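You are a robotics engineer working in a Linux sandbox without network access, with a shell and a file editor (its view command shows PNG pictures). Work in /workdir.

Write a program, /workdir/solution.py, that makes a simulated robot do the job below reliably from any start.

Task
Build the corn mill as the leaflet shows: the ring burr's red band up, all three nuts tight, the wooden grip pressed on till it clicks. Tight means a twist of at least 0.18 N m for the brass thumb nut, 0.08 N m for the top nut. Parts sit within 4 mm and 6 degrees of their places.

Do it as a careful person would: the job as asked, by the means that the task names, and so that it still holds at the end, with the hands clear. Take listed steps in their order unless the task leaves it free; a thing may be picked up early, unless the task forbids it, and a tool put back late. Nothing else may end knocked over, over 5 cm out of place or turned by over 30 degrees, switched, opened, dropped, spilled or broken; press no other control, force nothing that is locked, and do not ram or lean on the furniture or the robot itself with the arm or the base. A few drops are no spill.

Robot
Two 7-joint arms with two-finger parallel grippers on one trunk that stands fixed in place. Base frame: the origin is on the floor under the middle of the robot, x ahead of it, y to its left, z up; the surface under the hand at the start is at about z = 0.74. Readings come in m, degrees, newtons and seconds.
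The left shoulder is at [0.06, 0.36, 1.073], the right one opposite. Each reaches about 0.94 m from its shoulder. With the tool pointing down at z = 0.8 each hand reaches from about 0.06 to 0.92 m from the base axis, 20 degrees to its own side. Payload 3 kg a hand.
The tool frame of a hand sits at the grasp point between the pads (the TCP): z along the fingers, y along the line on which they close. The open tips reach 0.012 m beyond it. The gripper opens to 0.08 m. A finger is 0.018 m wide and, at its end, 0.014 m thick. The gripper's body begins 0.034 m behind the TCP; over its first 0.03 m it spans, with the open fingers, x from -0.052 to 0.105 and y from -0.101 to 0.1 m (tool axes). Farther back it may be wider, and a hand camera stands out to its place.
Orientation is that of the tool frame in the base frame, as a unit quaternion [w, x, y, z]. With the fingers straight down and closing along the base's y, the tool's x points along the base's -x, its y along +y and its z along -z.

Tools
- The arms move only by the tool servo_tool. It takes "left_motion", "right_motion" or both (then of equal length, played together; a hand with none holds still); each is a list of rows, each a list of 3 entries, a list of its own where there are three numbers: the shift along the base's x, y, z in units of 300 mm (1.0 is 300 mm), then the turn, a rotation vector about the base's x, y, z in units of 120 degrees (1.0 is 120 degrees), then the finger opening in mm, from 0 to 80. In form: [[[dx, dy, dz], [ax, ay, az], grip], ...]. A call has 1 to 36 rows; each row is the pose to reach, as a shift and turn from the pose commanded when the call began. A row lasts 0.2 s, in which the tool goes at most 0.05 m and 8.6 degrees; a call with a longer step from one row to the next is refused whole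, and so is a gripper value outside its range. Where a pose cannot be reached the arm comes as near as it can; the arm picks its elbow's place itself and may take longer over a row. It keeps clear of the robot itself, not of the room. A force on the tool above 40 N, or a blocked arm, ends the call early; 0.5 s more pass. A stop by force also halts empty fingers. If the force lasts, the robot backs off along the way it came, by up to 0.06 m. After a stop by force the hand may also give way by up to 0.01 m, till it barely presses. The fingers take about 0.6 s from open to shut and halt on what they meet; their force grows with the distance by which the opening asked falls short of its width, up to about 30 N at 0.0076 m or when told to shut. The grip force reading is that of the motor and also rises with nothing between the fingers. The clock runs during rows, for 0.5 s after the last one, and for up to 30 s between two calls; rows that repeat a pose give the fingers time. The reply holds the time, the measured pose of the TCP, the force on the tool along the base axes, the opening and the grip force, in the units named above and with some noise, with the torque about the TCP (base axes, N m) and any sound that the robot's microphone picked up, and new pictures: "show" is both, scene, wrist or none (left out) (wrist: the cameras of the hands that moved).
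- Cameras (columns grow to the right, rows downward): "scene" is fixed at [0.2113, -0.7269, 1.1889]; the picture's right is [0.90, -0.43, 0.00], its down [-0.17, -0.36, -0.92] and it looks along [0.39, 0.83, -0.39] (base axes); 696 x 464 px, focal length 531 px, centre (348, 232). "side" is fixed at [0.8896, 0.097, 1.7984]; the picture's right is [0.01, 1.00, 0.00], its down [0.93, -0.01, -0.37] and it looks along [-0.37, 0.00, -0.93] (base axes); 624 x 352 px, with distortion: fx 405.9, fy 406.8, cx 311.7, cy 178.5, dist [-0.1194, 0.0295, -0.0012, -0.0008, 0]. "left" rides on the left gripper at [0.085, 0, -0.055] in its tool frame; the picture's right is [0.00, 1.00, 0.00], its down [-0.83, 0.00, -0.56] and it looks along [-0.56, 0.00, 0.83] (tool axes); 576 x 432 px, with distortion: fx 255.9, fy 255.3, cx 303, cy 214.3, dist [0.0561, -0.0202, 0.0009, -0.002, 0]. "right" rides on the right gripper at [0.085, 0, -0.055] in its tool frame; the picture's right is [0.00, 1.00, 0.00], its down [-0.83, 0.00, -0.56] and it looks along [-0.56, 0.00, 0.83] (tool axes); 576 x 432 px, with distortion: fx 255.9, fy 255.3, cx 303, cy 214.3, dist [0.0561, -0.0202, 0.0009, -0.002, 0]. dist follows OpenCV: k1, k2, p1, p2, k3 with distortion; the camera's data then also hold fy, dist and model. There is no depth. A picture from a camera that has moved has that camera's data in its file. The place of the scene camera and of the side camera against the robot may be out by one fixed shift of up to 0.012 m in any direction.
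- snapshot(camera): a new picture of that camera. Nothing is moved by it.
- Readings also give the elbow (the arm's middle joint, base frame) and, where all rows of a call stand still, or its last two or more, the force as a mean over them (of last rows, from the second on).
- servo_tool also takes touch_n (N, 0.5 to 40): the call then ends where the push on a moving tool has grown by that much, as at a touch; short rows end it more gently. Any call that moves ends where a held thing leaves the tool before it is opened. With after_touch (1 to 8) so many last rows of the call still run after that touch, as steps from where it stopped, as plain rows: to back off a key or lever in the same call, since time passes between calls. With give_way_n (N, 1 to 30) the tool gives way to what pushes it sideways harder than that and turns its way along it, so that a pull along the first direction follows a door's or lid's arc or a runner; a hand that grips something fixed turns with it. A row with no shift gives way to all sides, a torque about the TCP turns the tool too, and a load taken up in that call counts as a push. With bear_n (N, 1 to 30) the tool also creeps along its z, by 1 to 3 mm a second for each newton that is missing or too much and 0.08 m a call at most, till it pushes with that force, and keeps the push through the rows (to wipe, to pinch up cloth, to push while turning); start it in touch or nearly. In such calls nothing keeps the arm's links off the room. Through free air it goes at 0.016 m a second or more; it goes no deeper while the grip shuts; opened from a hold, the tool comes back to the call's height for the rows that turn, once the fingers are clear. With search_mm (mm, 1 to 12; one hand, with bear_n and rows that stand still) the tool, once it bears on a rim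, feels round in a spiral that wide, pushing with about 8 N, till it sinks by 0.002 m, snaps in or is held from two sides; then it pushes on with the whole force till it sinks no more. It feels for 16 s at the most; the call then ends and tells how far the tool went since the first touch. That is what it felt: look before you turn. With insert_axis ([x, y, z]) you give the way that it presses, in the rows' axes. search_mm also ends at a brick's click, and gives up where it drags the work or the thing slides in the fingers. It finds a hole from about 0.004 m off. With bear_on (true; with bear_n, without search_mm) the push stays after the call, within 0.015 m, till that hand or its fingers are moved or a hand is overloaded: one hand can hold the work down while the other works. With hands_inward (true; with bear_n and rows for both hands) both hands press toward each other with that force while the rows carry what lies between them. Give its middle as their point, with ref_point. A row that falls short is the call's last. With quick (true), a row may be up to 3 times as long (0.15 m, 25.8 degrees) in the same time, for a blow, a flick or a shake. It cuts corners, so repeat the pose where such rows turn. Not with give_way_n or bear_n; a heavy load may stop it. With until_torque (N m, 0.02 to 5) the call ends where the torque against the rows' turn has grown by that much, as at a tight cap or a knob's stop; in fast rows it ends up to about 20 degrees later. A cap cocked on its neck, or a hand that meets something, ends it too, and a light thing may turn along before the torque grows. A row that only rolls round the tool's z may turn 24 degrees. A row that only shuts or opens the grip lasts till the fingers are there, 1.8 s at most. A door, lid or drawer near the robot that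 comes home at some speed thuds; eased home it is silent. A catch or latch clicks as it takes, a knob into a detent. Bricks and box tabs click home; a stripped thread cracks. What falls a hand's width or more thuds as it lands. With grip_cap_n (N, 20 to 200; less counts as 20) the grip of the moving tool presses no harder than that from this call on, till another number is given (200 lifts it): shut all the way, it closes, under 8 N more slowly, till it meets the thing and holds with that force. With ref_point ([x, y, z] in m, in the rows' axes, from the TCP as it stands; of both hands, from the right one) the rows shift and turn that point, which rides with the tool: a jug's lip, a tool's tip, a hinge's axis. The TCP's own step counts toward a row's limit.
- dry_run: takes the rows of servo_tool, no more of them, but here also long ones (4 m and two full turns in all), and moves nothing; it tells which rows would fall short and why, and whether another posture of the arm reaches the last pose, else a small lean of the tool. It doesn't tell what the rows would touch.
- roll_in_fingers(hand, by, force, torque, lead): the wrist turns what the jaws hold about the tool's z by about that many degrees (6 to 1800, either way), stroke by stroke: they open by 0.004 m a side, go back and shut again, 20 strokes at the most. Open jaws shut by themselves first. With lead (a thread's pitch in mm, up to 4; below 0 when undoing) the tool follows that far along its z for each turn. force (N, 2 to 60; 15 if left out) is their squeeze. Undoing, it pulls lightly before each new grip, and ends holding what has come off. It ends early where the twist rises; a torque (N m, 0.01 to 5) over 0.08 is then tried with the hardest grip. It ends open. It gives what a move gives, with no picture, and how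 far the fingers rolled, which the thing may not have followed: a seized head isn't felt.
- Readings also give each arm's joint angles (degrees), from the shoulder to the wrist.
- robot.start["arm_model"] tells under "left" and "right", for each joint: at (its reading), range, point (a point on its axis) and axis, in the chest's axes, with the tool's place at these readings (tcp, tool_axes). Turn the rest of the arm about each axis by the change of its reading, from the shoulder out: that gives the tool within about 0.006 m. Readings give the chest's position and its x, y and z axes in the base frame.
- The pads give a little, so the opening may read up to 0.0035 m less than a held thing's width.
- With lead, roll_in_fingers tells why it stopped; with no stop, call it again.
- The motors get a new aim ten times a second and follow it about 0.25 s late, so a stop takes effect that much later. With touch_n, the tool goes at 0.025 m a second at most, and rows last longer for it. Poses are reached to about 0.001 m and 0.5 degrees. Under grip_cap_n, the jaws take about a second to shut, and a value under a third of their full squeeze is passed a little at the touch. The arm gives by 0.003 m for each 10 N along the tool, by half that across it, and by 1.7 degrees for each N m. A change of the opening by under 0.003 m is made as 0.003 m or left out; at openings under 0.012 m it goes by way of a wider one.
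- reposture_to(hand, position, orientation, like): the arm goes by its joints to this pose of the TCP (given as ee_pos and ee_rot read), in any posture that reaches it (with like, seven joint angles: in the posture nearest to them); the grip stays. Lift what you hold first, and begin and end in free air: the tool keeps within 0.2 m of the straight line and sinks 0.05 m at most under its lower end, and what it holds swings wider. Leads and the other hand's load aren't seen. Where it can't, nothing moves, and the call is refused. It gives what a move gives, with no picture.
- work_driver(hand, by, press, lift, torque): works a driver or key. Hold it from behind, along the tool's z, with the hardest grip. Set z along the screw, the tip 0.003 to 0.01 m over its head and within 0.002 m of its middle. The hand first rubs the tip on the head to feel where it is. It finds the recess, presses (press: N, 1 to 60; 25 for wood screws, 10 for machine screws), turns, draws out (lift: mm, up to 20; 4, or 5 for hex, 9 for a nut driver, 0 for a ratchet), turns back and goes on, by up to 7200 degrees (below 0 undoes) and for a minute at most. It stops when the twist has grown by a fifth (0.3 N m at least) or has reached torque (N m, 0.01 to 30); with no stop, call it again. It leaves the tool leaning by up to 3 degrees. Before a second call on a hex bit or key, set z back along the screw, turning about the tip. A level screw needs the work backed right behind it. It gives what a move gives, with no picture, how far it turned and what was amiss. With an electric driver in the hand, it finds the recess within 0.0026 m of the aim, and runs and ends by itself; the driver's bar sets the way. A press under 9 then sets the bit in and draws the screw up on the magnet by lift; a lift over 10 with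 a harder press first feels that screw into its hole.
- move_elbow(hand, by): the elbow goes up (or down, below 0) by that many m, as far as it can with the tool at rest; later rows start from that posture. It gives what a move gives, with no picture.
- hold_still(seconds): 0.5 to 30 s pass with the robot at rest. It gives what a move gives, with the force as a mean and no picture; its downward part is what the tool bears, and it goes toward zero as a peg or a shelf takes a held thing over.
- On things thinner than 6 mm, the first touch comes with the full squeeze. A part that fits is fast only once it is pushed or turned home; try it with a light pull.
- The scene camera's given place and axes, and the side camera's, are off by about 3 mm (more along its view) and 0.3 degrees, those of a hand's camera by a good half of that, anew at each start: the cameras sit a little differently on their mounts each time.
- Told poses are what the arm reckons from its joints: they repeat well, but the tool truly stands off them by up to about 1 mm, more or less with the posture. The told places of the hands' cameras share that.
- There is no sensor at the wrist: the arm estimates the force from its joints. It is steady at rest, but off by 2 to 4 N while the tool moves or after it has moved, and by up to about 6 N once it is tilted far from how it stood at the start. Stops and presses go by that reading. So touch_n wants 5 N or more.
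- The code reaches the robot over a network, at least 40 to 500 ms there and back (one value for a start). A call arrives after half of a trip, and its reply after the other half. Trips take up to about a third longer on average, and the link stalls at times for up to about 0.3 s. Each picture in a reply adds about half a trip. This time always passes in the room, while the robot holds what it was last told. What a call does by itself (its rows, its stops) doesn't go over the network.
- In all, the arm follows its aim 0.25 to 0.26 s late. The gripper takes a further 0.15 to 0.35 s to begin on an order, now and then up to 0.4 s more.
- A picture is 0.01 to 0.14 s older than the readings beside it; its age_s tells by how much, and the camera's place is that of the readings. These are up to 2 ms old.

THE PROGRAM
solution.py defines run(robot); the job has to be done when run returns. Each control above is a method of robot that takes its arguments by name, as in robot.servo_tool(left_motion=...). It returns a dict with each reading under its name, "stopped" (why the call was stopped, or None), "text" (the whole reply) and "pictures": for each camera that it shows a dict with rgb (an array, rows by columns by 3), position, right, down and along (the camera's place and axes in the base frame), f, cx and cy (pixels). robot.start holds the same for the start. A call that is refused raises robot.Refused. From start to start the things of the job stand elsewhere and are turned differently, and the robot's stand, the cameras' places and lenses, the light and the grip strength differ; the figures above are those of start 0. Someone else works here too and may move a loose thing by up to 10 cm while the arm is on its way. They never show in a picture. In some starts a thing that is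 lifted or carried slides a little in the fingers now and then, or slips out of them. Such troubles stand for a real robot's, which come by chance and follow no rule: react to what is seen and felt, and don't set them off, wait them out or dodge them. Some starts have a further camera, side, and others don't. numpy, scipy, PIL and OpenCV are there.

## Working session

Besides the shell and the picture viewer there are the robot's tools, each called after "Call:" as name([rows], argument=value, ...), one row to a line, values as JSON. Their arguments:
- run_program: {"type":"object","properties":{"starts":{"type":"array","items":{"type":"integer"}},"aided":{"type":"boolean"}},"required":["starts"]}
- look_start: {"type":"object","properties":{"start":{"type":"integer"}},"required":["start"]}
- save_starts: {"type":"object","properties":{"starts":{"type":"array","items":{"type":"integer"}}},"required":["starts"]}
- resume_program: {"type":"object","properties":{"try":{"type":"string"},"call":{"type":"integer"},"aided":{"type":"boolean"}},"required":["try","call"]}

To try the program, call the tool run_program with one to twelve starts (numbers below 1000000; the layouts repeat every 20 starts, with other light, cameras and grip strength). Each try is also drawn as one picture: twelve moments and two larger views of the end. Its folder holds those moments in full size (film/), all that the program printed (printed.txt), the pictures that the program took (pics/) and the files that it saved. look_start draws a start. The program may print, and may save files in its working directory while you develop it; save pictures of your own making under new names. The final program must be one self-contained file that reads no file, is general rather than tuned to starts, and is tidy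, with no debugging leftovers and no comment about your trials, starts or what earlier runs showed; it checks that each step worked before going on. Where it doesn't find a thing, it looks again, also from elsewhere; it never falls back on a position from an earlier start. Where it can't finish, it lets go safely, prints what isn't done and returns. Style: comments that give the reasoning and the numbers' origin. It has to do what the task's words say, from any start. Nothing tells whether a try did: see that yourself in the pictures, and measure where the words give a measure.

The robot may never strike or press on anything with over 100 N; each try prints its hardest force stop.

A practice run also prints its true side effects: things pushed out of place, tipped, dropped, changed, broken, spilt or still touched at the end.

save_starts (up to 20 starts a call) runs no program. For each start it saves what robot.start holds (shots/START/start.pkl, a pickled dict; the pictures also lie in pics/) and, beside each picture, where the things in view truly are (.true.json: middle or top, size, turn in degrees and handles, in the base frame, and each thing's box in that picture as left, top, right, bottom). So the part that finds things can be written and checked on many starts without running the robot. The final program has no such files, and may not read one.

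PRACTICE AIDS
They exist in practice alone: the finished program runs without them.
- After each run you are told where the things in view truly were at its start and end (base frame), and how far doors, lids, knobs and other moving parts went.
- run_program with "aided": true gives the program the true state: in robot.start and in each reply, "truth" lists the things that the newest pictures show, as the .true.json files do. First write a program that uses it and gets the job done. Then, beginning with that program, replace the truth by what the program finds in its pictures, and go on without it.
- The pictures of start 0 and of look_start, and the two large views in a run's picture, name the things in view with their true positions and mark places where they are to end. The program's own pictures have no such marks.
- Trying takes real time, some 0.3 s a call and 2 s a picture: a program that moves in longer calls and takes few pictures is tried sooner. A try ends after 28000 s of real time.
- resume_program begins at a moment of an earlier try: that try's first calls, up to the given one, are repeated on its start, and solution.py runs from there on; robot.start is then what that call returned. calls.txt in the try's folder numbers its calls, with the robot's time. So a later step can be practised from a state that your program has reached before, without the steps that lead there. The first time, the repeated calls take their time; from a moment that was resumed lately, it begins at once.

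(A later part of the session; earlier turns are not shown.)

```bash
cd /workdir && wc src/*.py && cat dev/build.sh && cat src/a_geometry.py src/b_shapes.py
```

```text
   109    397   3100 src/a_geometry.py
   266   1805  13745 src/b_shapes.py
   249   1540  12694 src/c_arms.py
   263   1696  13463 src/d_planner.py
   249   1697  13509 src/e_fit.py
   267   1932  15460 src/f_eyes.py
   291   1718  14827 src/g_porter.py
   420   2540  21791 src/h_job.py
  2114  13325 108589 total
#!/bin/sh
cd /workdir
cat src/*.py > solution.py
[ "$1" = dev ] && cat dev/hooks.py >> solution.py
python -m py_compile solution.py && wc -l solution.py
"""Build the corn mill of the leaflet with a two-armed robot."""
import math
import re
from collections import Counter
from contextlib import suppress
from dataclasses import dataclass
from functools import cached_property, lru_cache, partial
from itertools import pairwise, product

import cv2
import numpy as np
from scipy import ndimage
from scipy.sparse.csgraph import dijkstra
from scipy.spatial.distance import cdist
from scipy.spatial.transform import Rotation

MM = 0.001
TABLE = 0.74  # height of the work top
UP = np.array([0.0, 0.0, 1.0])


# ---------------------------------------------------------------- poses (4 x 4 matrices, metres)

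def turn(axis, degrees):
    """A pure rotation about one of the axes "x", "y", "z"."""
    pose = np.eye(4)
    pose[:3, :3] = Rotation.from_euler(axis, degrees, degrees=True).as_matrix()
    return pose


def shift(x=0.0, y=0.0, z=0.0):
    """A pure translation, given in mm like all sizes of the parts."""
    pose = np.eye(4)
    pose[:3, 3] = np.array([x, y, z]) * MM
    return pose


def moved(pose, offset):
    """The pose, shifted along the base's axes."""
    result = pose.copy()
    result[:3, 3] += offset
    return result


def raised(pose, mm):
    return moved(pose, UP * mm * MM)


def spun(pose, degrees, centre):
    """The pose, turned about the vertical through a point."""
    return moved(turn("z", degrees) @ moved(pose, -centre), centre)


def on_table(x, y, yaw=0.0):
    return moved(turn("z", yaw), [x, y, TABLE])


def inverse(pose):
    result = np.eye(4)
    result[:3, :3] = pose[:3, :3].T
    result[:3, 3] = -pose[:3, :3].T @ pose[:3, 3]
    return result


def apply(pose, points):
    return points @ pose[:3, :3].T + pose[:3, 3]


def yaw_of(pose):
    return math.degrees(math.atan2(pose[1, 0], pose[0, 0]))


def lean_of(pose):
    """Degrees between the pose's z and the vertical."""
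    return math.degrees(math.acos(np.clip(pose[2, 2], -1, 1)))


def wrap(degrees, period=360.0):
    return (degrees + period / 2) % period - period / 2


def rotation_between(start, end):
    """Rotation vector (degrees, base axes) that turns one pose's axes into the other's."""
    return Rotation.from_matrix(end[:3, :3] @ start[:3, :3].T).as_rotvec(degrees=True)


def gap(a, b):
    return float(np.linalg.norm(a[:3, 3] - b[:3, 3]))


def unit(vectors):
    return vectors / np.maximum(np.linalg.norm(vectors, axis=-1, keepdims=True), 1e-12)


def across(direction):
    """Two unit vectors at right angles to a direction and to each other."""
    return np.linalg.svd(direction[None])[2][1:]


def hand_down(yaw=0.0, tilt=0.0):
    """Fingers down; at yaw 0 the camera is on the robot's side. A positive tilt lifts the camera over the fingers."""
    return turn("z", yaw) @ turn("y", tilt + 180)


def between(start, end, share):
    """The pose that lies that share of the straight way from one pose to another."""
    pose = moved(start, share * (end[:3, 3] - start[:3, 3]))
    pose[:3, :3] = Rotation.from_rotvec(share * rotation_between(start, end), degrees=True).as_matrix() @ start[:3, :3]
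    return pose
# ---------------------------------------------------------------- solids
# Each solid gives its signed distance (for clearances and for what hides what) and its edges as seen from an eye.

def line(start, end, step):
    """Points along a straight edge, with their tangents."""
    start, end = np.asarray(start, float), np.asarray(end, float)
    count = max(1, round(np.linalg.norm(end - start) / step))
    share = (np.arange(count)[:, None] + 0.5) / count
    return np.c_[start + share * (end - start), np.tile(unit(end - start), (count, 1))]


class Box:
    def __init__(self, x, y, z):
        self.low, self.high = np.array([x, y, z], float).T * MM
        self.centre, self.half = (self.low + self.high) / 2, (self.high - self.low) / 2

    def distance(self, points):
        over = np.abs(points - self.centre) - self.half
        return np.linalg.norm(np.maximum(over, 0), axis=-1) + np.minimum(over.max(-1), 0)

    def edges(self, eye, step):
        return np.vstack([line(*(self.centre + self.half * np.roll([end, a, b], axis) for end in (-1, 1)), step)
                          for axis, a, b in product(range(3), (-1, 1), (-1, 1))])


class Lathe:
    """A turned solid. Its closed profile of (radius, height) points runs up the outside and down the inside."""

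    def __init__(self, profile):
        self.profile = np.array(profile, float) * MM
        reach, heights = self.profile[:, 0].max(), self.profile[:, 1]
        self.low, self.high = np.array([[-reach, -reach, heights.min()], [reach, reach, heights.max()]])
        sides = np.stack([self.profile, np.roll(self.profile, -1, 0)], 1)
        self.sides = sides[sides[:, :, 0].max(1) > 0]

    def distance(self, points):
        r, z = np.hypot(points[..., 0], points[..., 1])[..., None], points[..., 2:]
        (r0, z0), (dr, dz) = self.sides[:, 0].T, (self.sides[:, 1] - self.sides[:, 0]).T
        share = np.clip(((r - r0) * dr + (z - z0) * dz) / (dr * dr + dz * dz), 0, 1)
        nearest = np.sqrt(((r - r0 - share * dr) ** 2 + (z - z0 - share * dz) ** 2).min(-1))
        crossed = ((z0 > z) != (z0 + dz > z)) & (r < r0 + (z - z0) * dr / np.where(dz == 0, 1, dz))
        return np.where(crossed.sum(-1) % 2, -nearest, nearest)

    def edges(self, eye, step):
        found = []
        for r, z in self.profile[self.profile[:, 0] > 0]:
            a = np.linspace(0, 2 * np.pi, max(8, round(2 * np.pi * r / step)), endpoint=False)
            found.append(np.c_[r * np.cos(a), r * np.sin(a), z + 0 * a, -np.sin(a), np.cos(a), 0 * a])
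        for (r0, z0), (r1, z1) in self.sides[self.sides[:, 1, 1] - self.sides[:, 0, 1] > 1.5 * MM]:
            # The two lines along which the line of sight grazes this band of the outside.
            cosine = (r0 + (r1 - r0) / (z1 - z0) * (eye[2] - z0)) / max(np.hypot(eye[0], eye[1]), 1e-6)
            for sign in (-1, 1) if abs(cosine) < 1 else ():
                a = math.atan2(eye[1], eye[0]) + sign * math.acos(cosine)
                c, s = math.cos(a), math.sin(a)
                found.append(line([r0 * c, r0 * s, z0], [r1 * c, r1 * s, z1], step))
        return np.vstack(found)


class Hexagon:
    """An upright six-sided prism with two flats across x."""

    def __init__(self, across_flats, bottom, top):
        self.half, self.bottom, self.top = across_flats / 2 * MM, bottom * MM, top * MM
        angles = np.radians([0, 60, 120])
        self.normals = np.array([np.cos(angles), np.sin(angles)])
        reach = self.half / math.cos(math.pi / 6)
        self.low, self.high = np.array([[-self.half, -reach, self.bottom], [self.half, reach, self.top]])

    def distance(self, points):
        sideways = np.abs(points[..., :2] @ self.normals).max(-1) - self.half
        return np.maximum(sideways, np.maximum(self.bottom - points[..., 2], points[..., 2] - self.top))

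    def edges(self, eye, step):
        angles = np.radians(np.arange(30, 391, 60))
        corners = np.c_[np.cos(angles), np.sin(angles)] * self.high[1]
        return np.vstack([line([*a, z], [*b, z], step) for a, b in pairwise(corners) for z in (self.bottom, self.top)]
                         + [line([*a, self.bottom], [*a, self.top], step) for a in corners[1:]])


class Placed:
    """A solid, put at a pose."""

    def __init__(self, solid, pose):
        self.solid, self.pose, self.back = solid, pose, inverse(pose)
        corners = apply(pose, corners_of(solid))
        self.low, self.high = corners.min(0), corners.max(0)

    def distance(self, points):
        return self.solid.distance(apply(self.back, points))

    def edges(self, eye, step):
        found = self.solid.edges(apply(self.back, eye), step)
        return np.c_[apply(self.pose, found[:, :3]), found[:, 3:] @ self.pose[:3, :3].T]


class Lines:
    """Bare straight edges, which hide nothing."""

    def __init__(self, ends):
        self.ends = np.array(ends, float) * MM
        self.middle = self.ends.mean((0, 1))

    def edges(self, eye, step):
        return np.vstack([line(start, end, step) for start, end in self.ends])

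    @staticmethod
    def hides(points, eye, margin):
        return np.zeros(len(points), bool)


def corners_of(solid):
    return np.array(list(product(*zip(solid.low, solid.high))))


def rod(radius, bottom, top, x=0):
    solid = Lathe([(0, bottom), (radius, bottom), (radius, top), (0, top)])
    return Placed(solid, shift(x)) if x else solid


class Shape:
    """Solids, less holes, plus solids that stand in the holes."""

    def __init__(self, solids, holes=(), inserts=()):
        self.solids, self.holes, self.inserts = list(solids), list(holes), list(inserts)
        self.low = np.min([s.low for s in self.solids], 0)
        self.high = np.max([s.high for s in self.solids], 0)
        self.middle = (self.low + self.high) / 2
        self.radius = float(np.linalg.norm(self.high - self.low) / 2)

    def distance(self, points):
        result = np.min([s.distance(points) for s in self.solids], 0)
        for hole in self.holes:
            # The 0.3 mm keep a hole that ends flush with a face from leaving a skin there.
            result = np.maximum(result, 0.3 * MM - hole.distance(points))
        for insert in self.inserts:
            result = np.minimum(result, insert.distance(points))
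        return result

    def seams(self, eye, step):
        found = np.vstack([s.edges(eye, step) for s in self.solids + self.holes + self.inserts])
        return found[np.abs(self.distance(found[:, :3])) < 0.4 * MM]

    def edges(self, eye, step):
        """The seams that show in a picture: where the surface bends by some 20 degrees, or the sight grazes it."""
        found = self.seams(eye, step)
        points, tangents = found[:, :3], found[:, 3:]
        side = unit(np.cross(tangents, eye - points))
        depth = np.cross(side, tangents)
        here, *around = self.distance(points + 0.5 * MM * np.array([0 * side, side, -side, depth, -depth]))
        rises = (np.array(around) - here) / (0.5 * MM)
        return found[(np.abs(rises.sum(0)) > 0.4) | (rises[2:].min(0) > -0.1)]

    @cached_property
    def outline(self):
        """Points on the seams. Two shapes that collide have such points of one inside the other."""
        points = np.vstack([self.seams(eye, 6 * MM)[:, :3] for eye in np.eye(3)])
        return np.unique(points.round(4), axis=0)

    @cached_property
    def hulls(self):
        return [solid.edges(np.ones(3), 8 * MM)[:, :3] for solid in self.solids]

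    @cached_property
    def inside(self):
        """Points within the shape: wherever they show in a picture, it has the shape's colour."""
        step = max(2.5 * MM, self.radius / 16)
        points = np.vstack([list(product(*map(np.arange, solid.low + 1.5 * MM, solid.high, [step] * 3)))
                            for solid in self.solids])
        return points[self.distance(points) < -1.2 * MM]

    def height(self, pose):
        """How far its lowest point is over the table."""
        return (self.outline @ pose[2, :3]).min() + pose[2, 3] - TABLE

    def laid(self, attitude, place):
        """Its pose on the table, turned like `attitude` and with its middle over a place."""
        pose = moved(attitude, np.r_[place[:2], TABLE] - apply(attitude, self.middle))
        return moved(pose, -UP * self.height(pose))

    def nearest(self, points, far):
        """The least distance of a set of points (or of each of several sets) from the shape, up to `far`."""
        near = ((points > self.low - far) & (points < self.high + far)).all(-1)
        distances = np.full(near.shape, far)
        if near.any():
            distances[near] = np.minimum(far, self.distance(points[near]))
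        return distances.min(-1)

    def hides(self, points, eye, margin):
        """Which rays to the eye come within `margin` of the shape. Each is walked in steps as long as it is free."""
        way = unit(eye - points)
        with np.errstate(divide="ignore", invalid="ignore"):
            a, b = (self.low - margin - points) / way, (self.high + margin - points) / way
        walked = np.maximum(np.nanmax(np.minimum(a, b), 1), 1.2 * MM)
        leaves = np.minimum(np.nanmin(np.maximum(a, b), 1), np.linalg.norm(eye - points, axis=1))
        hidden = np.zeros(len(points), bool)
        for count in range(24):
            going = np.flatnonzero((walked < leaves) & ~hidden)
            if not len(going):
                break
            free = self.distance(points[going] + way[going] * walked[going, None])
            hidden[going] = free < margin
            walked[going] += np.maximum(free - margin, (1 + 0.25 * count) * MM)
        return hidden


# ---------------------------------------------------------------- the kit
# Sizes in mm, measured in close pictures. Each part's origin is at the bottom of its main axis. The body's x runs
# along its two posts and its drawer opening faces -y.

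BODY = Shape(
    [Box((-88, 88), (-115, 70), (0, 12)), Box((-76, 76), (-58, 58), (14, 85))],
    [Lathe([(0, 47), (22.25, 47), (22.25, 67), (27.75, 67), (27.75, 85), (0, 85)]), Box((-31, 31), (-58, 45), (14, 47))],
    [Lathe([(5.25, 50), (9, 50), (9, 64), (5.25, 64)])])
POST = Shape([Lathe([(0, 0), (9, 0), (9, 3), (6, 3), (6, 53), (2.85, 53), (2.85, 76), (0, 76)])])
POST_X = 64  # the two posts stand on the body, this far from the spindle
DRAWER = Shape(
    [Box((-27.6, 27.6), (0, 98), (0, 30.3)), Box((-35.6, 35.6), (-11.5, 0), (0, 36)),
     Placed(Lathe([(0, 11.5), (4, 11.5), (4, 22), (9.7, 22), (9.7, 31.5), (0, 31.5)]), shift(z=18.5) @ turn("x", 90))],
    [Box((-23.8, 23.8), (4, 94), (4, 30.3))])
PEG_BLOCK = Shape([Box((-30, 30), (-30, 30), (0, 20.7))])
SPINDLE = Shape([Lathe([(0, 0), (3.8, 0), (5, 2), (5, 15), (8, 15), (8, 17.5), (4.7, 17.5), (4.7, 41), (4, 41),
                        (4, 130), (2.85, 130), (2.85, 143), (0, 143)])])
CONE = Shape([Lathe([(0, 0), (17.6, 0), (17.6, 2), (11, 15), (11, 29), (0, 29)])], [Hexagon(10, 0, 29)])
RING = Shape([Lathe([(21, 0), (27.2, 0), (27.2, 26), (26, 28), (21, 28), (17, 11.5)])])
HOPPER = Shape([Lathe([(28, 0), (31.7, 0), (31.7, 12), (26, 12), (49, 36), (49, 51), (45.8, 51), (45.8, 35.7),
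                       (21.5, 9.5), (28, 9.5)])])
BRIDGE = Shape([Box((-78, 78), (-11, 11), (0, 12))],
               [rod(4.75, 0, 12), rod(3.9, 0, 12, -POST_X), rod(3.9, 0, 12, POST_X)])
THUMB_NUT = Shape([Lathe([(3.4, 0), (8.3, 0), (8.3, 4.5), (12.6, 4.5), (12, 14.8), (3.4, 14.8)])])
SPACER = Shape([Lathe([(4.5, 0), (9.5, 0), (9.5, 20), (5.5, 20), (4.5, 19)])])
CRANK_ARM = 78  # from the crank's hexagon to its peg
PEG = Shape([rod(3, 10, 21.3)])
CRANK = Shape([rod(12, 0, 10), Box((0, CRANK_ARM), (-7.8, 7.8), (0, 10)), rod(11, 0, 10, CRANK_ARM),
               Placed(*PEG.solids, shift(CRANK_ARM))], [Hexagon(7.75, 0, 10)])
TOP_NUT = Shape([Lathe([(3, 0.8), (12.7, 0.8), (13, 13.5), (11, 17.7), (0, 20), (0, 14), (3, 14)])])
GRIP = Shape([Lathe([(3, 0), (10.5, 0), (12.2, 7), (13.7, 16), (14, 22), (13.1, 27.5), (11, 31), (0, 33), (0, 14),
                     (3, 14)])])
# The leaflet's board leans back by 25 degrees from its foot edge, on a stand.
LEAFLET = Shape([Placed(Box((-210, 210), (0, 3), (0, 293)), turn("x", -25)), Box((-195, 195), (100, 193), (0, 180))])
WALL = Shape([Box((0, 100), (-900, 900), (0, 900))])


@lru_cache(maxsize=None)
def finger_shape(opening):
    """Both fingers in the tool's axes, at an opening in whole mm. Behind its pad each finger slants outward."""
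    return Shape(Box((-half, half), sorted([side * (opening / 2 + near), side * (opening / 2 + far)]), z)
                 for side in (-1, 1)
                 for half, near, far, z in ((9, 0, 14.5, (-6.5, 12)), (9, 9, 19.5, (-12, -6.5)),
                                            (9.5, 12, 23, (-18, -12)), (10.5, 13, 27, (-34, -18))))


def pad_edges(opening):
    """The four edges of each black finger tip that the hand's own camera sees sharply."""
    edges = [((9.05, 2.5, 9.2), (9.05, 9, 9.2)), ((-8.25, 2.5, -5.9), (-8.25, 7.5, -5.9)),
             ((9.15, 9.35, 8), (9.15, 9.35, -4.5)), ((6.75, 7.95, -6.25), (-6.25, 7.95, -6.25))]
    return Lines([[(x, side * (opening / 2 + y), z) for x, y, z in edge] for edge in edges for side in (-1, 1)])


@lru_cache(maxsize=None)
def hand_shape(opening):
    return Shape([Box((-19.5, 19.5), (-103, 103), (-105, -34)), Box((-32, 32), (-45, 45), (-110, -66)),  # palm
                  Box((-52, -28), (-17, 17), (-80, -44)),  # the block on its back
                  Box((75, 110), (-13, 13), (-82, -48)),  # the camera and its stalk
                  Placed(rod(6, 0, 54), shift(30, 0, -95) @ turn("y", 68)),
                  Box((-30, 30), (-90, 90), (-150, -110)), rod(46, -290, -110),  # wrist
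                  *finger_shape(opening).solids])
```

```bash
cd /workdir && cat src/c_arms.py src/d_planner.py
```

```text
# ---------------------------------------------------------------- the arms

TOUCH = 6  # N; the force reading is off by up to 4 N while the arm moves


class Trouble(Exception):
    """A step didn't work; the message says how."""


class Slip(Trouble):
    """The held part has left the fingers."""


class Kinematics:
    """One arm's geometry, from the axes that the robot tells. Joint angles are in radians; all works on batches."""

    def __init__(self, model, chest):
        self.at = np.radians(model["at"])
        self.low, self.high = np.radians(model["range"]).T
        self.points = np.array(model["point"]) + chest
        self.axes = unit(np.array(model["axis"], float))
        self.mirror = np.sign(self.axes[0, 2])  # the left arm is the right one's mirror image
        self.column = np.linspace(self.points[0], self.points[0] - 0.3 * UP, 7)  # what the shoulder stands on
        self.cross = np.array([np.cross(np.eye(3), axis) for axis in self.axes])
        self.tool = moved(np.eye(4), np.array(model["tcp"]) + chest)
        self.tool[:3, :3] = Rotation.from_matrix(np.array(model["tool_axes"]).T).as_matrix()

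    def chain(self, joints):
        """The tool's pose, and each joint's point and axis."""
        angle = (np.atleast_2d(joints) - self.at)[..., None, None]
        steps = np.tile(np.eye(4), angle.shape[:2] + (1, 1))
        steps[..., :3, :3] += np.sin(angle) * self.cross + (1 - np.cos(angle)) * (self.cross @ self.cross)
        steps[..., :3, 3] = self.points - (steps[..., :3, :3] @ self.points[..., None])[..., 0]
        for joint in range(1, 7):
            steps[:, joint] = steps[:, joint - 1] @ steps[:, joint]
        points = (steps[..., :3, :3] @ self.points[..., None])[..., 0] + steps[..., :3, 3]
        return steps[:, 6] @ self.tool, points, (steps[..., :3, :3] @ self.axes[..., None])[..., 0]

    def jacobian(self, joints):
        """The tool's pose and how it follows the joints; a radian of turn weighs like 0.3 m."""
        tool, points, axes = self.chain(joints)
        return tool, np.concatenate([np.cross(axes, tool[:, None, :3, 3] - points), 0.3 * axes], 2).transpose(0, 2, 1)

    def solve(self, poses, seeds, rounds=25, relax=0.0):
        """Damped least squares. With relax, the spare freedom takes the joints off their limits."""
        joints = np.array(seeds, float)
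        middle, half = (self.high + self.low) / 2, (self.high - self.low) / 2
        for count in range(rounds):
            tool, jacobian = self.jacobian(joints)
            twist = Rotation.from_matrix(poses[:, :3, :3] @ tool[:, :3, :3].transpose(0, 2, 1)).as_rotvec()
            error = np.c_[poses[:, :3, 3] - tool[:, :3, 3], 0.3 * twist]
            wish = -((joints - middle) / half) ** 7 * relax * (count < rounds - 6)
            rest = error[..., None] - jacobian @ wish[..., None]
            back = jacobian.transpose(0, 2, 1)
            change = wish + (back @ np.linalg.solve(jacobian @ back + 1e-4 * np.eye(6), rest))[..., 0]
            change /= np.maximum(1, np.abs(change).max(1) / 0.35)[:, None]
            joints = np.clip(joints + change, self.low, self.high)
        return joints, np.linalg.norm(error, axis=1) < 1 * MM

    def strain(self, joints):
        """How awkward postures are: near a joint's limit, a singularity or the arm's own links. About 0 is easy."""
        joints = np.atleast_2d(joints)
        room = np.degrees(np.minimum(joints - self.low, self.high - joints))
        tool, jacobian = self.jacobian(joints)
        weakest = np.linalg.svd(jacobian, compute_uv=False)[:, -1]
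        return ((np.maximum(0, 1 - room / 22) ** 2).sum(1) * 6 + np.maximum(0, 1 - weakest / 0.09) ** 2 * 8
                + 0.35 * joints[:, 2] ** 2 + 0.2 * joints[:, 4] ** 2)

    def postures(self, poses):
        """Six postures for each pose, in six blocks, and their strains (infinite where the pose wasn't reached)."""
        away = poses[:, :3, 3] - self.points[0]
        bearing = np.arctan2(away[:, 1], away[:, 0]) * self.mirror
        # The search starts with the elbow up or swung to either side, and the last joint wound either way.
        seeds = np.radians([[swing, 15, -swing, 130, 0, 45, roll] for swing in (0, -55, 55) for roll in (-140, 40)])
        seeds = (seeds[:, None] + bearing[:, None] * np.eye(7)[0]).reshape(-1, 7)
        joints, reached = self.solve(np.tile(poses, (6, 1, 1)), np.clip(seeds, self.low, self.high), 45, 0.5)
        return joints, np.where(reached, self.strain(joints), np.inf)

    def easiest(self, pose):
        joints, strain = self.postures(pose[None])
        return joints[strain.argmin()]

    def links(self, joints):
        """Centres of the balls that wrap the arm from its shoulder to its last joint.

        Shoulder and elbow are over 0.2 m wide, and the forearm passes the wrist on the inner side, 0.13 m out.
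        """
        tool, points, axes = self.chain(joints)
        shoulder, upper, elbow, wrist, flange = (points[:, joint] for joint in (1, 2, 3, 4, 6))
        ahead, inward = self.mirror * axes[:, 4], self.mirror * axes[:, 5]
        corners = np.stack([shoulder - 0.07 * axes[:, 1], shoulder + 0.07 * axes[:, 1], shoulder, upper,
                            elbow - 0.055 * axes[:, 3], elbow + 0.055 * axes[:, 3], wrist - 0.31 * ahead, wrist,
                            wrist - 0.2 * ahead + 0.03 * inward, wrist + 0.075 * inward, wrist,
                            flange - 0.14 * tool[:, :3, 2]], 1)
        return np.concatenate(np.linspace(corners[:, :-1], corners[:, 1:], 7), 1)

    def balls(self, joints):
        """Centres of balls that wrap the whole arm in one posture, with its column and its hand."""
        hand = apply(self.chain(joints)[0][0], hand_shape(80).outline[::50])
        return np.vstack([self.column, self.links(joints)[0], hand])


class Arm:
    """One arm with its hand. All moves are worked out from the measured pose."""

    def __init__(self, robot, side, readings):
        self.robot, self.side, self.readings = robot, side, readings
        self.kinematics = Kinematics(robot.start["arm_model"][side], np.array(robot.start["chest position"]))
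        self.grip = 80.0  # the opening asked for, mm
        self.held = None  # the part in the fingers
        self.release = 80.0  # the opening that lets go of it
        self.clicked = False  # the microphone picked up a snap
        self.berth = 0.0  # the extra room that its links are given, once they have touched something
        # Where it waits: out on its own side, where the other arm never needs to go.
        sign = -self.kinematics.mirror
        self.parking = self.kinematics.easiest(moved(hand_down(45 * sign), [0.30, 0.70 * sign, 1.15]))

    def reading(self, name):
        return np.array(self.readings[f"{self.side}_{name}"], float)

    @property
    def pose(self):
        pose = moved(np.eye(4), self.reading("ee_pos"))
        pose[:3, :3] = Rotation.from_quat(np.roll(self.reading("ee_rot"), -1)).as_matrix()
        return pose

    @property
    def joints(self):
        return np.radians(self.reading("joint angles"))

    @property
    def opening(self):
        return float(self.reading("gripper_width")) / MM

    @property
    def force(self):
        """The force on the tool, in N. Its zero drifts by a few N from posture to posture."""
        return self.reading("contact_force")

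    @property
    def push(self):
        return self.force[2]

    def call(self, control, **arguments):
        reply = getattr(self.robot, control)(**arguments)
        self.readings.update(reply)
        self.clicked |= bool(re.search("heard.*(snap|click)", reply["text"]))
        if self.held and (self.opening < 1.5 or "left the tool" in (reply["stopped"] or "")):
            part, self.held = self.held, None
            part.lose()
            raise Slip(f"the {part.name} slipped out of the fingers")
        if "leant on" in reply["text"]:
            self.berth += 10 * MM
            raise Trouble(f"the {self.side} arm touched something")
        return reply

    def servo(self, rows, **options):
        """Rows of (shift in m, rotation vector in degrees). Tells whether a stop that the options ask for came."""
        motion = [[list(offset / 0.3), list(twist / 120), float(self.grip)] for offset, twist in rows]
        try:
            stopped = self.call("servo_tool", **{f"{self.side}_motion": motion}, **options)["stopped"]
        except self.robot.Refused as refusal:
            raise Trouble(f"the {self.side} arm can't move so") from refusal
        if stopped and not options:
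            raise Trouble(f"the {self.side} arm was stopped: {stopped}")
        return bool(stopped)

    def move(self, target, step=20.0, **options):
        """Goes straight to a pose, by `step` mm a row (0.2 s)."""
        offset, twist = target[:3, 3] - self.pose[:3, 3], rotation_between(self.pose, target)
        count = max(1, math.ceil(max(np.linalg.norm(offset) / MM / step, np.linalg.norm(twist) / min(8, step))))
        for done in range(0, count, 36):
            shares = np.arange(1, min(36, count - done) + 1) / count
            if self.servo([(offset * share, twist * share) for share in shares], **options):
                return True
        return False

    def put(self, pose, step=20.0, **options):
        """Moves so that the held part gets to a pose."""
        return self.move(pose @ inverse(self.held.offset), step, **options)

    def advance(self, target, step=4.0):
        """Moves till it meets something, and tells the mm that are left. A first stop may be the reading's drift."""
        if self.move(target, step, touch_n=TOUCH) and gap(self.pose, target) > 3 * MM:
            self.move(moved(self.pose, 1.5 * MM * unit(self.pose[:3, 3] - target[:3, 3])))
            self.move(target, step, touch_n=TOUCH)
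        return gap(self.pose, target) / MM

    def lower(self, goal, searches=2):
        """Lowers the held part to a pose. Where it lands on a rim, the hand feels round for the hole."""
        part, free = self.held, self.push
        for left in range(searches, -1, -1):
            self.advance(goal @ inverse(part.offset), 3)
            if part.pose[2, 3] - goal[2, 3] < 3.5 * MM:
                return True
            if left:
                self.stay(3, bear_n=9, search_mm=4, insert_axis=[0, 0, -1])
                self.unload(free)
                goal = moved(part.pose, UP * min(0, goal[2, 3] - part.pose[2, 3]))
        return False

    def roll(self, degrees, step=24.0, sink=0.0, **options):
        """Turns the downward tool clockwise as seen from above, going down by `sink` mm meanwhile."""
        if count := math.ceil(abs(degrees) / step):
            shares, axis = np.arange(1, count + 1) / count, self.pose[:3, 2]
            self.servo([(axis * sink * MM * share, axis * degrees * share) for share in shares], **options)

    def nudge(self, offset, **options):
        """Shifts the arm's aim by a few mm, however far the tool follows."""
        if np.any(offset):
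            self.servo([(offset * MM * share, np.zeros(3)) for share in (0.5, 1)], **options)

    def stay(self, rows=1, **options):
        return self.servo([(np.zeros(3), np.zeros(3))] * rows, **options)

        self.grip = min(80.0, opening)
        self.stay(2)

    def let_go(self, base=None):
        """Opens the fingers; the part stays on the table, or on another thing."""
        self.held.ride_on(base)
        self.held = None
        self.set_grip(self.release)

    def press(self, force, free):
        """Shifts the arm's aim till the downward tool pushes with a force. `free` is the reading in free air."""
        for _ in range(6):
            missing = force + self.force - free
            if np.linalg.norm(missing) < 2.5:
                break
            self.nudge(np.clip(missing * [0.25, 0.25, 0.42], -7, 7))  # mm for each N: the give of arm and pads

    def unload(self, free):
        """Rises till the push is back at what it read in free air. The arm gives by 0.3 mm for each N."""
        for _ in range(8):
            if self.push < free + 3.5:
                break
            self.nudge(UP * min(0.3 * (self.push - free), 5))

    def reposture(self, joints):
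        pose = self.kinematics.chain(joints)[0][0]
        orientation = np.roll(Rotation.from_matrix(pose[:3, :3]).as_quat(), 1)
        stopped = self.call("reposture_to", hand=self.side, position=list(pose[:3, 3]), orientation=list(orientation),
                            like=list(np.degrees(joints)))["stopped"]
        if stopped:
            raise Trouble(f"the {self.side} arm was stopped on its way: {stopped}")


# ---------------------------------------------------------------- what stands where, and ways among it

@dataclass(eq=False)
class Thing:
    name: str
    shape: Shape
    tint: tuple = None  # see Picture.tints
    symmetry: int = 0  # after how many degrees about its axis it is as before; 0 if it is round
    holds: tuple = ()  # how the hand can take it
    slides: tuple = ()  # how the hand can slide it over the table, where it can't take it
    base: object = None  # the thing or the arm that it rides on; None on the table
    offset: np.ndarray = None  # its pose in the axes of that

    def __post_init__(self):
        self.lost = self.offset is None  # it has to be looked for
        self.stand = self.base  # what it is put back on; None for the table

    @property
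    def pose(self):
        if self.base is None:
            return self.offset
        return None if self.base.pose is None else self.base.pose @ self.offset

    @pose.setter
    def pose(self, pose):
        self.offset = pose if self.base is None else inverse(self.base.pose) @ pose

    @property
    def root(self):
        """The lowest thing of the stack that it is in."""
        return self.base.root if isinstance(self.base, Thing) else self

    @property
    def turns(self):
        """The turns about its axis that make no difference to it."""
        return [turn("z", yaw) for yaw in range(0, 360, self.symmetry or 15)]

    def ride_on(self, base):
        pose, self.base = self.pose, base
        self.pose = pose

    def lose(self):
        """It has to be sought on the table, under where it was."""
        self.offset, self.base, self.lost = on_table(*self.pose[:2, 3], yaw_of(self.pose)), None, True


@dataclass
class Option:
    """A way that an arm can go."""
    cost: float
    arm: Arm
    number: int  # which of the ways that were offered
    way: list  # the tool's poses
    joints: np.ndarray  # the posture at its start
    sweep: list  # (shape, pose) of the hand and its load along it
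    blockers: list  # what has to be moved first


FAR = 40 * MM  # clearances beyond this are all the same
LINK_RADIUS = 60 * MM
SELF_GAP = 29 * MM  # the robot refuses postures in which it comes nearer to itself


def apart(shape, pose, other, other_pose):
    """Distance between two shapes, up to FAR."""
    relative = inverse(other_pose) @ pose
    middle = apply(relative, shape.middle)
    if np.linalg.norm(middle - np.clip(middle, other.low, other.high)) > shape.radius + FAR:
        return FAR
    return min(other.nearest(apply(relative, shape.outline), FAR),
               shape.nearest(apply(inverse(relative), other.outline), FAR))


class Planner:
    """Clearances in the room, and travel by ways that keep them."""

    def __init__(self, arms, things, mill):
        self.arms, self.things, self.mill = arms, things, mill

    def other(self, arm):
        return next(each for each in self.arms if each is not arm)

    def standing(self, ignore=()):
        ignore = [*ignore, *(arm.held for arm in self.arms)]
        return [t for t in self.things if t.pose is not None and t not in ignore and t.root not in ignore]

    def room(self, shape, pose, ignore=()):
        """Distance of a shape from the nearest thing."""
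        return min([FAR] + [apart(shape, pose, t.shape, t.pose) for t in self.standing(ignore)])

    def link_room(self, arm, joints, parked=False):
        """For each posture: how far the links are from the table and the things, and the arm from the other one."""
        far, other = LINK_RADIUS + 2 * FAR, self.other(arm)
        tools, balls = arm.kinematics.chain(joints)[0], arm.kinematics.links(joints)
        things = [t.shape.nearest(apply(inverse(t.pose), balls), far) for t in self.standing()]
        outer = np.min([*things, balls[..., 2].min(1) - TABLE], 0) - arm.berth
        its = other.kinematics.balls(other.parking if parked else other.joints)
        in_hand = (np.vstack([its, arm.kinematics.column]) - tools[:, None, :3, 3]) @ tools[:, :3, :3]
        inner = np.minimum(hand_shape(80).nearest(in_hand, far),
                           cdist(balls.reshape(-1, 3), its).reshape(len(balls), -1).min(1) - LINK_RADIUS)
        # The robot itself guards the gap between its arms, so a third of the room does there.
        return np.minimum(outer - LINK_RADIUS, 3 * (inner - LINK_RADIUS - SELF_GAP))

    def travel_room(self, arm, joints):
        """The least clearance of the whole arm with its load."""
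        tool = arm.kinematics.chain(joints)[0][0]
        shapes = [(hand_shape(round(arm.opening)), tool)]
        shapes += [(arm.held.shape, tool @ arm.held.offset)] if arm.held else []
        return min(*self.link_room(arm, joints), *(min(self.room(shape, at), shape.height(at)) for shape, at in shapes))

    def passable(self, arm, start, end, end_rooms):
        """Can the joints turn evenly from one posture to another?

        25 mm of room are asked, except near ends that have less themselves.
        """
        path = np.linspace(start, end, 3 + int(np.abs(end - start).max() / math.radians(0.5)))
        tools = arm.kinematics.chain(path)[0]
        hand = np.array([apply(tool, corners_of(hand_shape(0))) for tool in tools])
        steps = np.linalg.norm(np.diff(np.concatenate([hand, arm.kinematics.links(path)], 1), axis=0), axis=2).max(1)
        next_look = 0.0
        for joints, tool, covered in zip(path[1:-1], tools[1:], np.cumsum(steps)):
            if covered >= next_look:  # nothing can be met before some point of the arm has moved by the room it had
                room = self.travel_room(arm, joints)
                if room < min(25 * MM, *(0.7 * end_rooms + 0.08 * np.array([gap(tool, at) for at in tools[[0, -1]]]))):
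                    return False
                next_look = covered + room
        return True

    def hops(self, arm, start, end):
        """The robot turns its joints evenly only if the tool stays near the straight line, so long ways are halved."""
        places = arm.kinematics.chain(np.linspace(start, end, 9))[0][:, :3, 3]
        bulge = np.linalg.norm(places - np.linspace(places[0], places[-1], 9), axis=1).max()
        sink = min(places[0, 2], places[-1, 2]) - places[:, 2].min()
        if bulge < 0.12 and sink < 0.03 and np.abs(end - start).max() < math.radians(200):
            return [end]
        return self.hops(arm, start, (start + end) / 2) + self.hops(arm, (start + end) / 2, end)

    @staticmethod
    def ladder(arm, joints):
        """Postures with the tool higher and higher over its place, or as near to that as the arm gets."""
        kinematics = arm.kinematics
        pose, rungs = kinematics.chain(joints)[0][0], [joints]
        for rise in np.arange(0.05, max(0.06, TABLE + 0.45 - pose[2, 3]), 0.06):
            joints = kinematics.solve(moved(pose, UP * rise)[None], joints[None], 10)[0][0]
            rungs.append(np.clip(joints, kinematics.low + 0.08, kinematics.high - 0.08))
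        return rungs

    def route(self, arm, goal):
        """The shortest free way to a posture, by the ladders over both ends and their middle, or with the arm drawn in.

        Only the links on what is so far the shortest way get checked.
        """
        start = arm.joints
        ladders = [self.ladder(arm, joints) for joints in (start, goal, (start + goal) / 2)]
        drawn_in = [np.r_[ladder[0][0], np.radians([-10, 0, 120, 0, 70]), ladder[0][6]] for ladder in ladders]
        nodes = np.array([start, goal] + [rung for ladder in ladders for rung in ladder[1:]] + drawn_in)
        rooms = np.array([self.travel_room(arm, joints) for joints in nodes])
        usable = (rooms > np.clip(0.7 * rooms[:2].min(), 0, 25 * MM)) | (np.arange(len(nodes)) < 2)
        nodes, rooms = nodes[usable], rooms[usable]
        lengths = np.abs(nodes[:, None] - nodes).max(2) + 0.7  # each hop also takes time to start and stop
        checked = set()
        while True:
            total, previous = dijkstra(lengths, indices=1, return_predecessors=True)
            if np.isinf(total[0]):
                return None
            path = [0]
            while path[-1] != 1:
                path.append(previous[path[-1]])
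            for a, b in zip(path, path[1:]):
                if (a, b) not in checked and not self.passable(arm, nodes[a], nodes[b], rooms[[a, b]]):
                    lengths[a, b] = lengths[b, a] = np.inf
                    break
                checked.add((a, b))
            else:
                return [hop for a, b in zip(path, path[1:]) for hop in self.hops(arm, nodes[a], nodes[b])]

    def hop(self, arm, joints, splits=2):
        """The robot refuses a few hops that look fine from here; those are tried in halves."""
        try:
            arm.reposture(joints)
        except arm.robot.Refused as refusal:
            if not splits:
                raise Trouble(f"the {arm.side} arm can't go there") from refusal
            self.hop(arm, (arm.joints + joints) / 2, splits - 1)
            self.hop(arm, joints, splits - 1)

    def travel(self, arm, goal):
        route = self.route(arm, goal)
        if route is None:
            raise Trouble(f"no free way for the {arm.side} arm")
        for joints in route:
            self.hop(arm, joints)

    def park(self, arm):
        if np.abs(arm.joints - arm.parking).max() > 0.1:
            self.travel(arm, arm.parking)

    def start(self, option):
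        """Takes an arm to the start of its way, and the other one out of it."""
        self.park(self.other(option.arm))
        self.travel(option.arm, option.joints)

    def postures_along(self, arm, ways):
        """For each way of tool poses: the best posture to start it in, and what the worst moment of it then costs."""
        kinematics = arm.kinematics
        starts, costs = [], []
        # Near the shoulder a posture may serve one end of a way only, so it is sought from both ends.
        for order in (slice(None), slice(None, None, -1)):
            joints, cost = kinematics.postures(ways[:, order][:, 0])
            poses, postures = np.tile(ways, (6, 1, 1, 1)).transpose(1, 0, 2, 3), [joints]
            for targets in poses[order][1:]:
                joints, reached = kinematics.solve(targets, postures[-1], 12)
                smooth = reached & (np.abs(joints - postures[-1]).max(1) < math.radians(40))
                cost = np.where(smooth, np.maximum(cost, kinematics.strain(joints)), np.inf)
                postures.append(joints)
            postures, alive = postures[order], cost < np.inf
            if alive.any():
                above = [kinematics.solve(shift(z=z) @ poses[0], postures[0], 6)[0] for z in (55, 130)]
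                room = np.min([self.link_room(arm, each[alive], parked=True) for each in above + postures], 0)
                cost[alive] += np.where(room > 4 * MM, 8 * np.maximum(0, 1 - room / (30 * MM)) ** 2, np.inf)
            starts.append(postures[0])
            costs.append(cost)
        starts, costs = np.reshape(starts, (-1, len(ways), 7)), np.reshape(costs, (-1, len(ways)))
        return starts[costs.argmin(0), np.arange(len(ways))], costs.min(0)

    def rate(self, way, opening, load=None, ignore=(), movable=()):
        """A way's cost, sweep and blockers. Room costs nothing from 12 mm on; under 1.5 mm the way is blocked."""
        hand = hand_shape(round(opening))
        if hand.height(way[-1]) < 1 * MM:
            return np.inf, [], []
        poses = [between(start, end, share) for start, end in pairwise(way[::-1])
                 for share in np.linspace(0, 1, 2 + int(gap(start, end) / (25 * MM)))]
        hands = [(hand, pose) for pose in poses]
        sweep = hands + ([(load[0], pose @ load[1]) for pose in poses] if load else [])
        fitting = load and (way[-1] @ load[1])[2, 3] > TABLE + 3 * MM  # then the load is meant to touch the mill
        least, blockers = FAR, []
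        for thing in sorted(self.standing(ignore), key=lambda thing: thing.root in movable):
            room, pose = FAR, thing.pose
            for placed in hands if fitting and thing.root is self.mill else sweep:
                room = min(room, apart(*placed, thing.shape, pose))
                if room < 1.5 * MM:
                    break
            if thing.root in movable and room < 4 * MM:  # it may have been seen from afar only
                blockers.append(thing.root)
            elif room < 1.5 * MM:
                return np.inf, [], []
            else:
                least = min(least, room)
        return 8 * max(0.0, 1 - least / (12 * MM)) ** 2 + 15 * len(blockers), sweep, blockers

    def options(self, arms, ways, opening, load=None, ignore=(), movable=()):
        """The ways (lists of tool poses) that an arm can go, the cheapest first. A load is (shape, pose in hand)."""
        rated = [self.rate(way, opening, load, ignore, movable) for way in ways]
        free, found = [number for number, (cost, *_) in enumerate(rated) if cost < np.inf], []
        for arm in arms if free else ():
            for number, joints, strain in zip(free, *self.postures_along(arm, np.array(ways)[free])):
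                cost, sweep, blockers = rated[number]
                if strain < np.inf:
                    cost += strain + 0.1 * np.abs(joints - arm.joints).max()
                    found.append(Option(cost, arm, number, ways[number], joints, sweep, blockers))
        return sorted(found, key=lambda option: option.cost)
```

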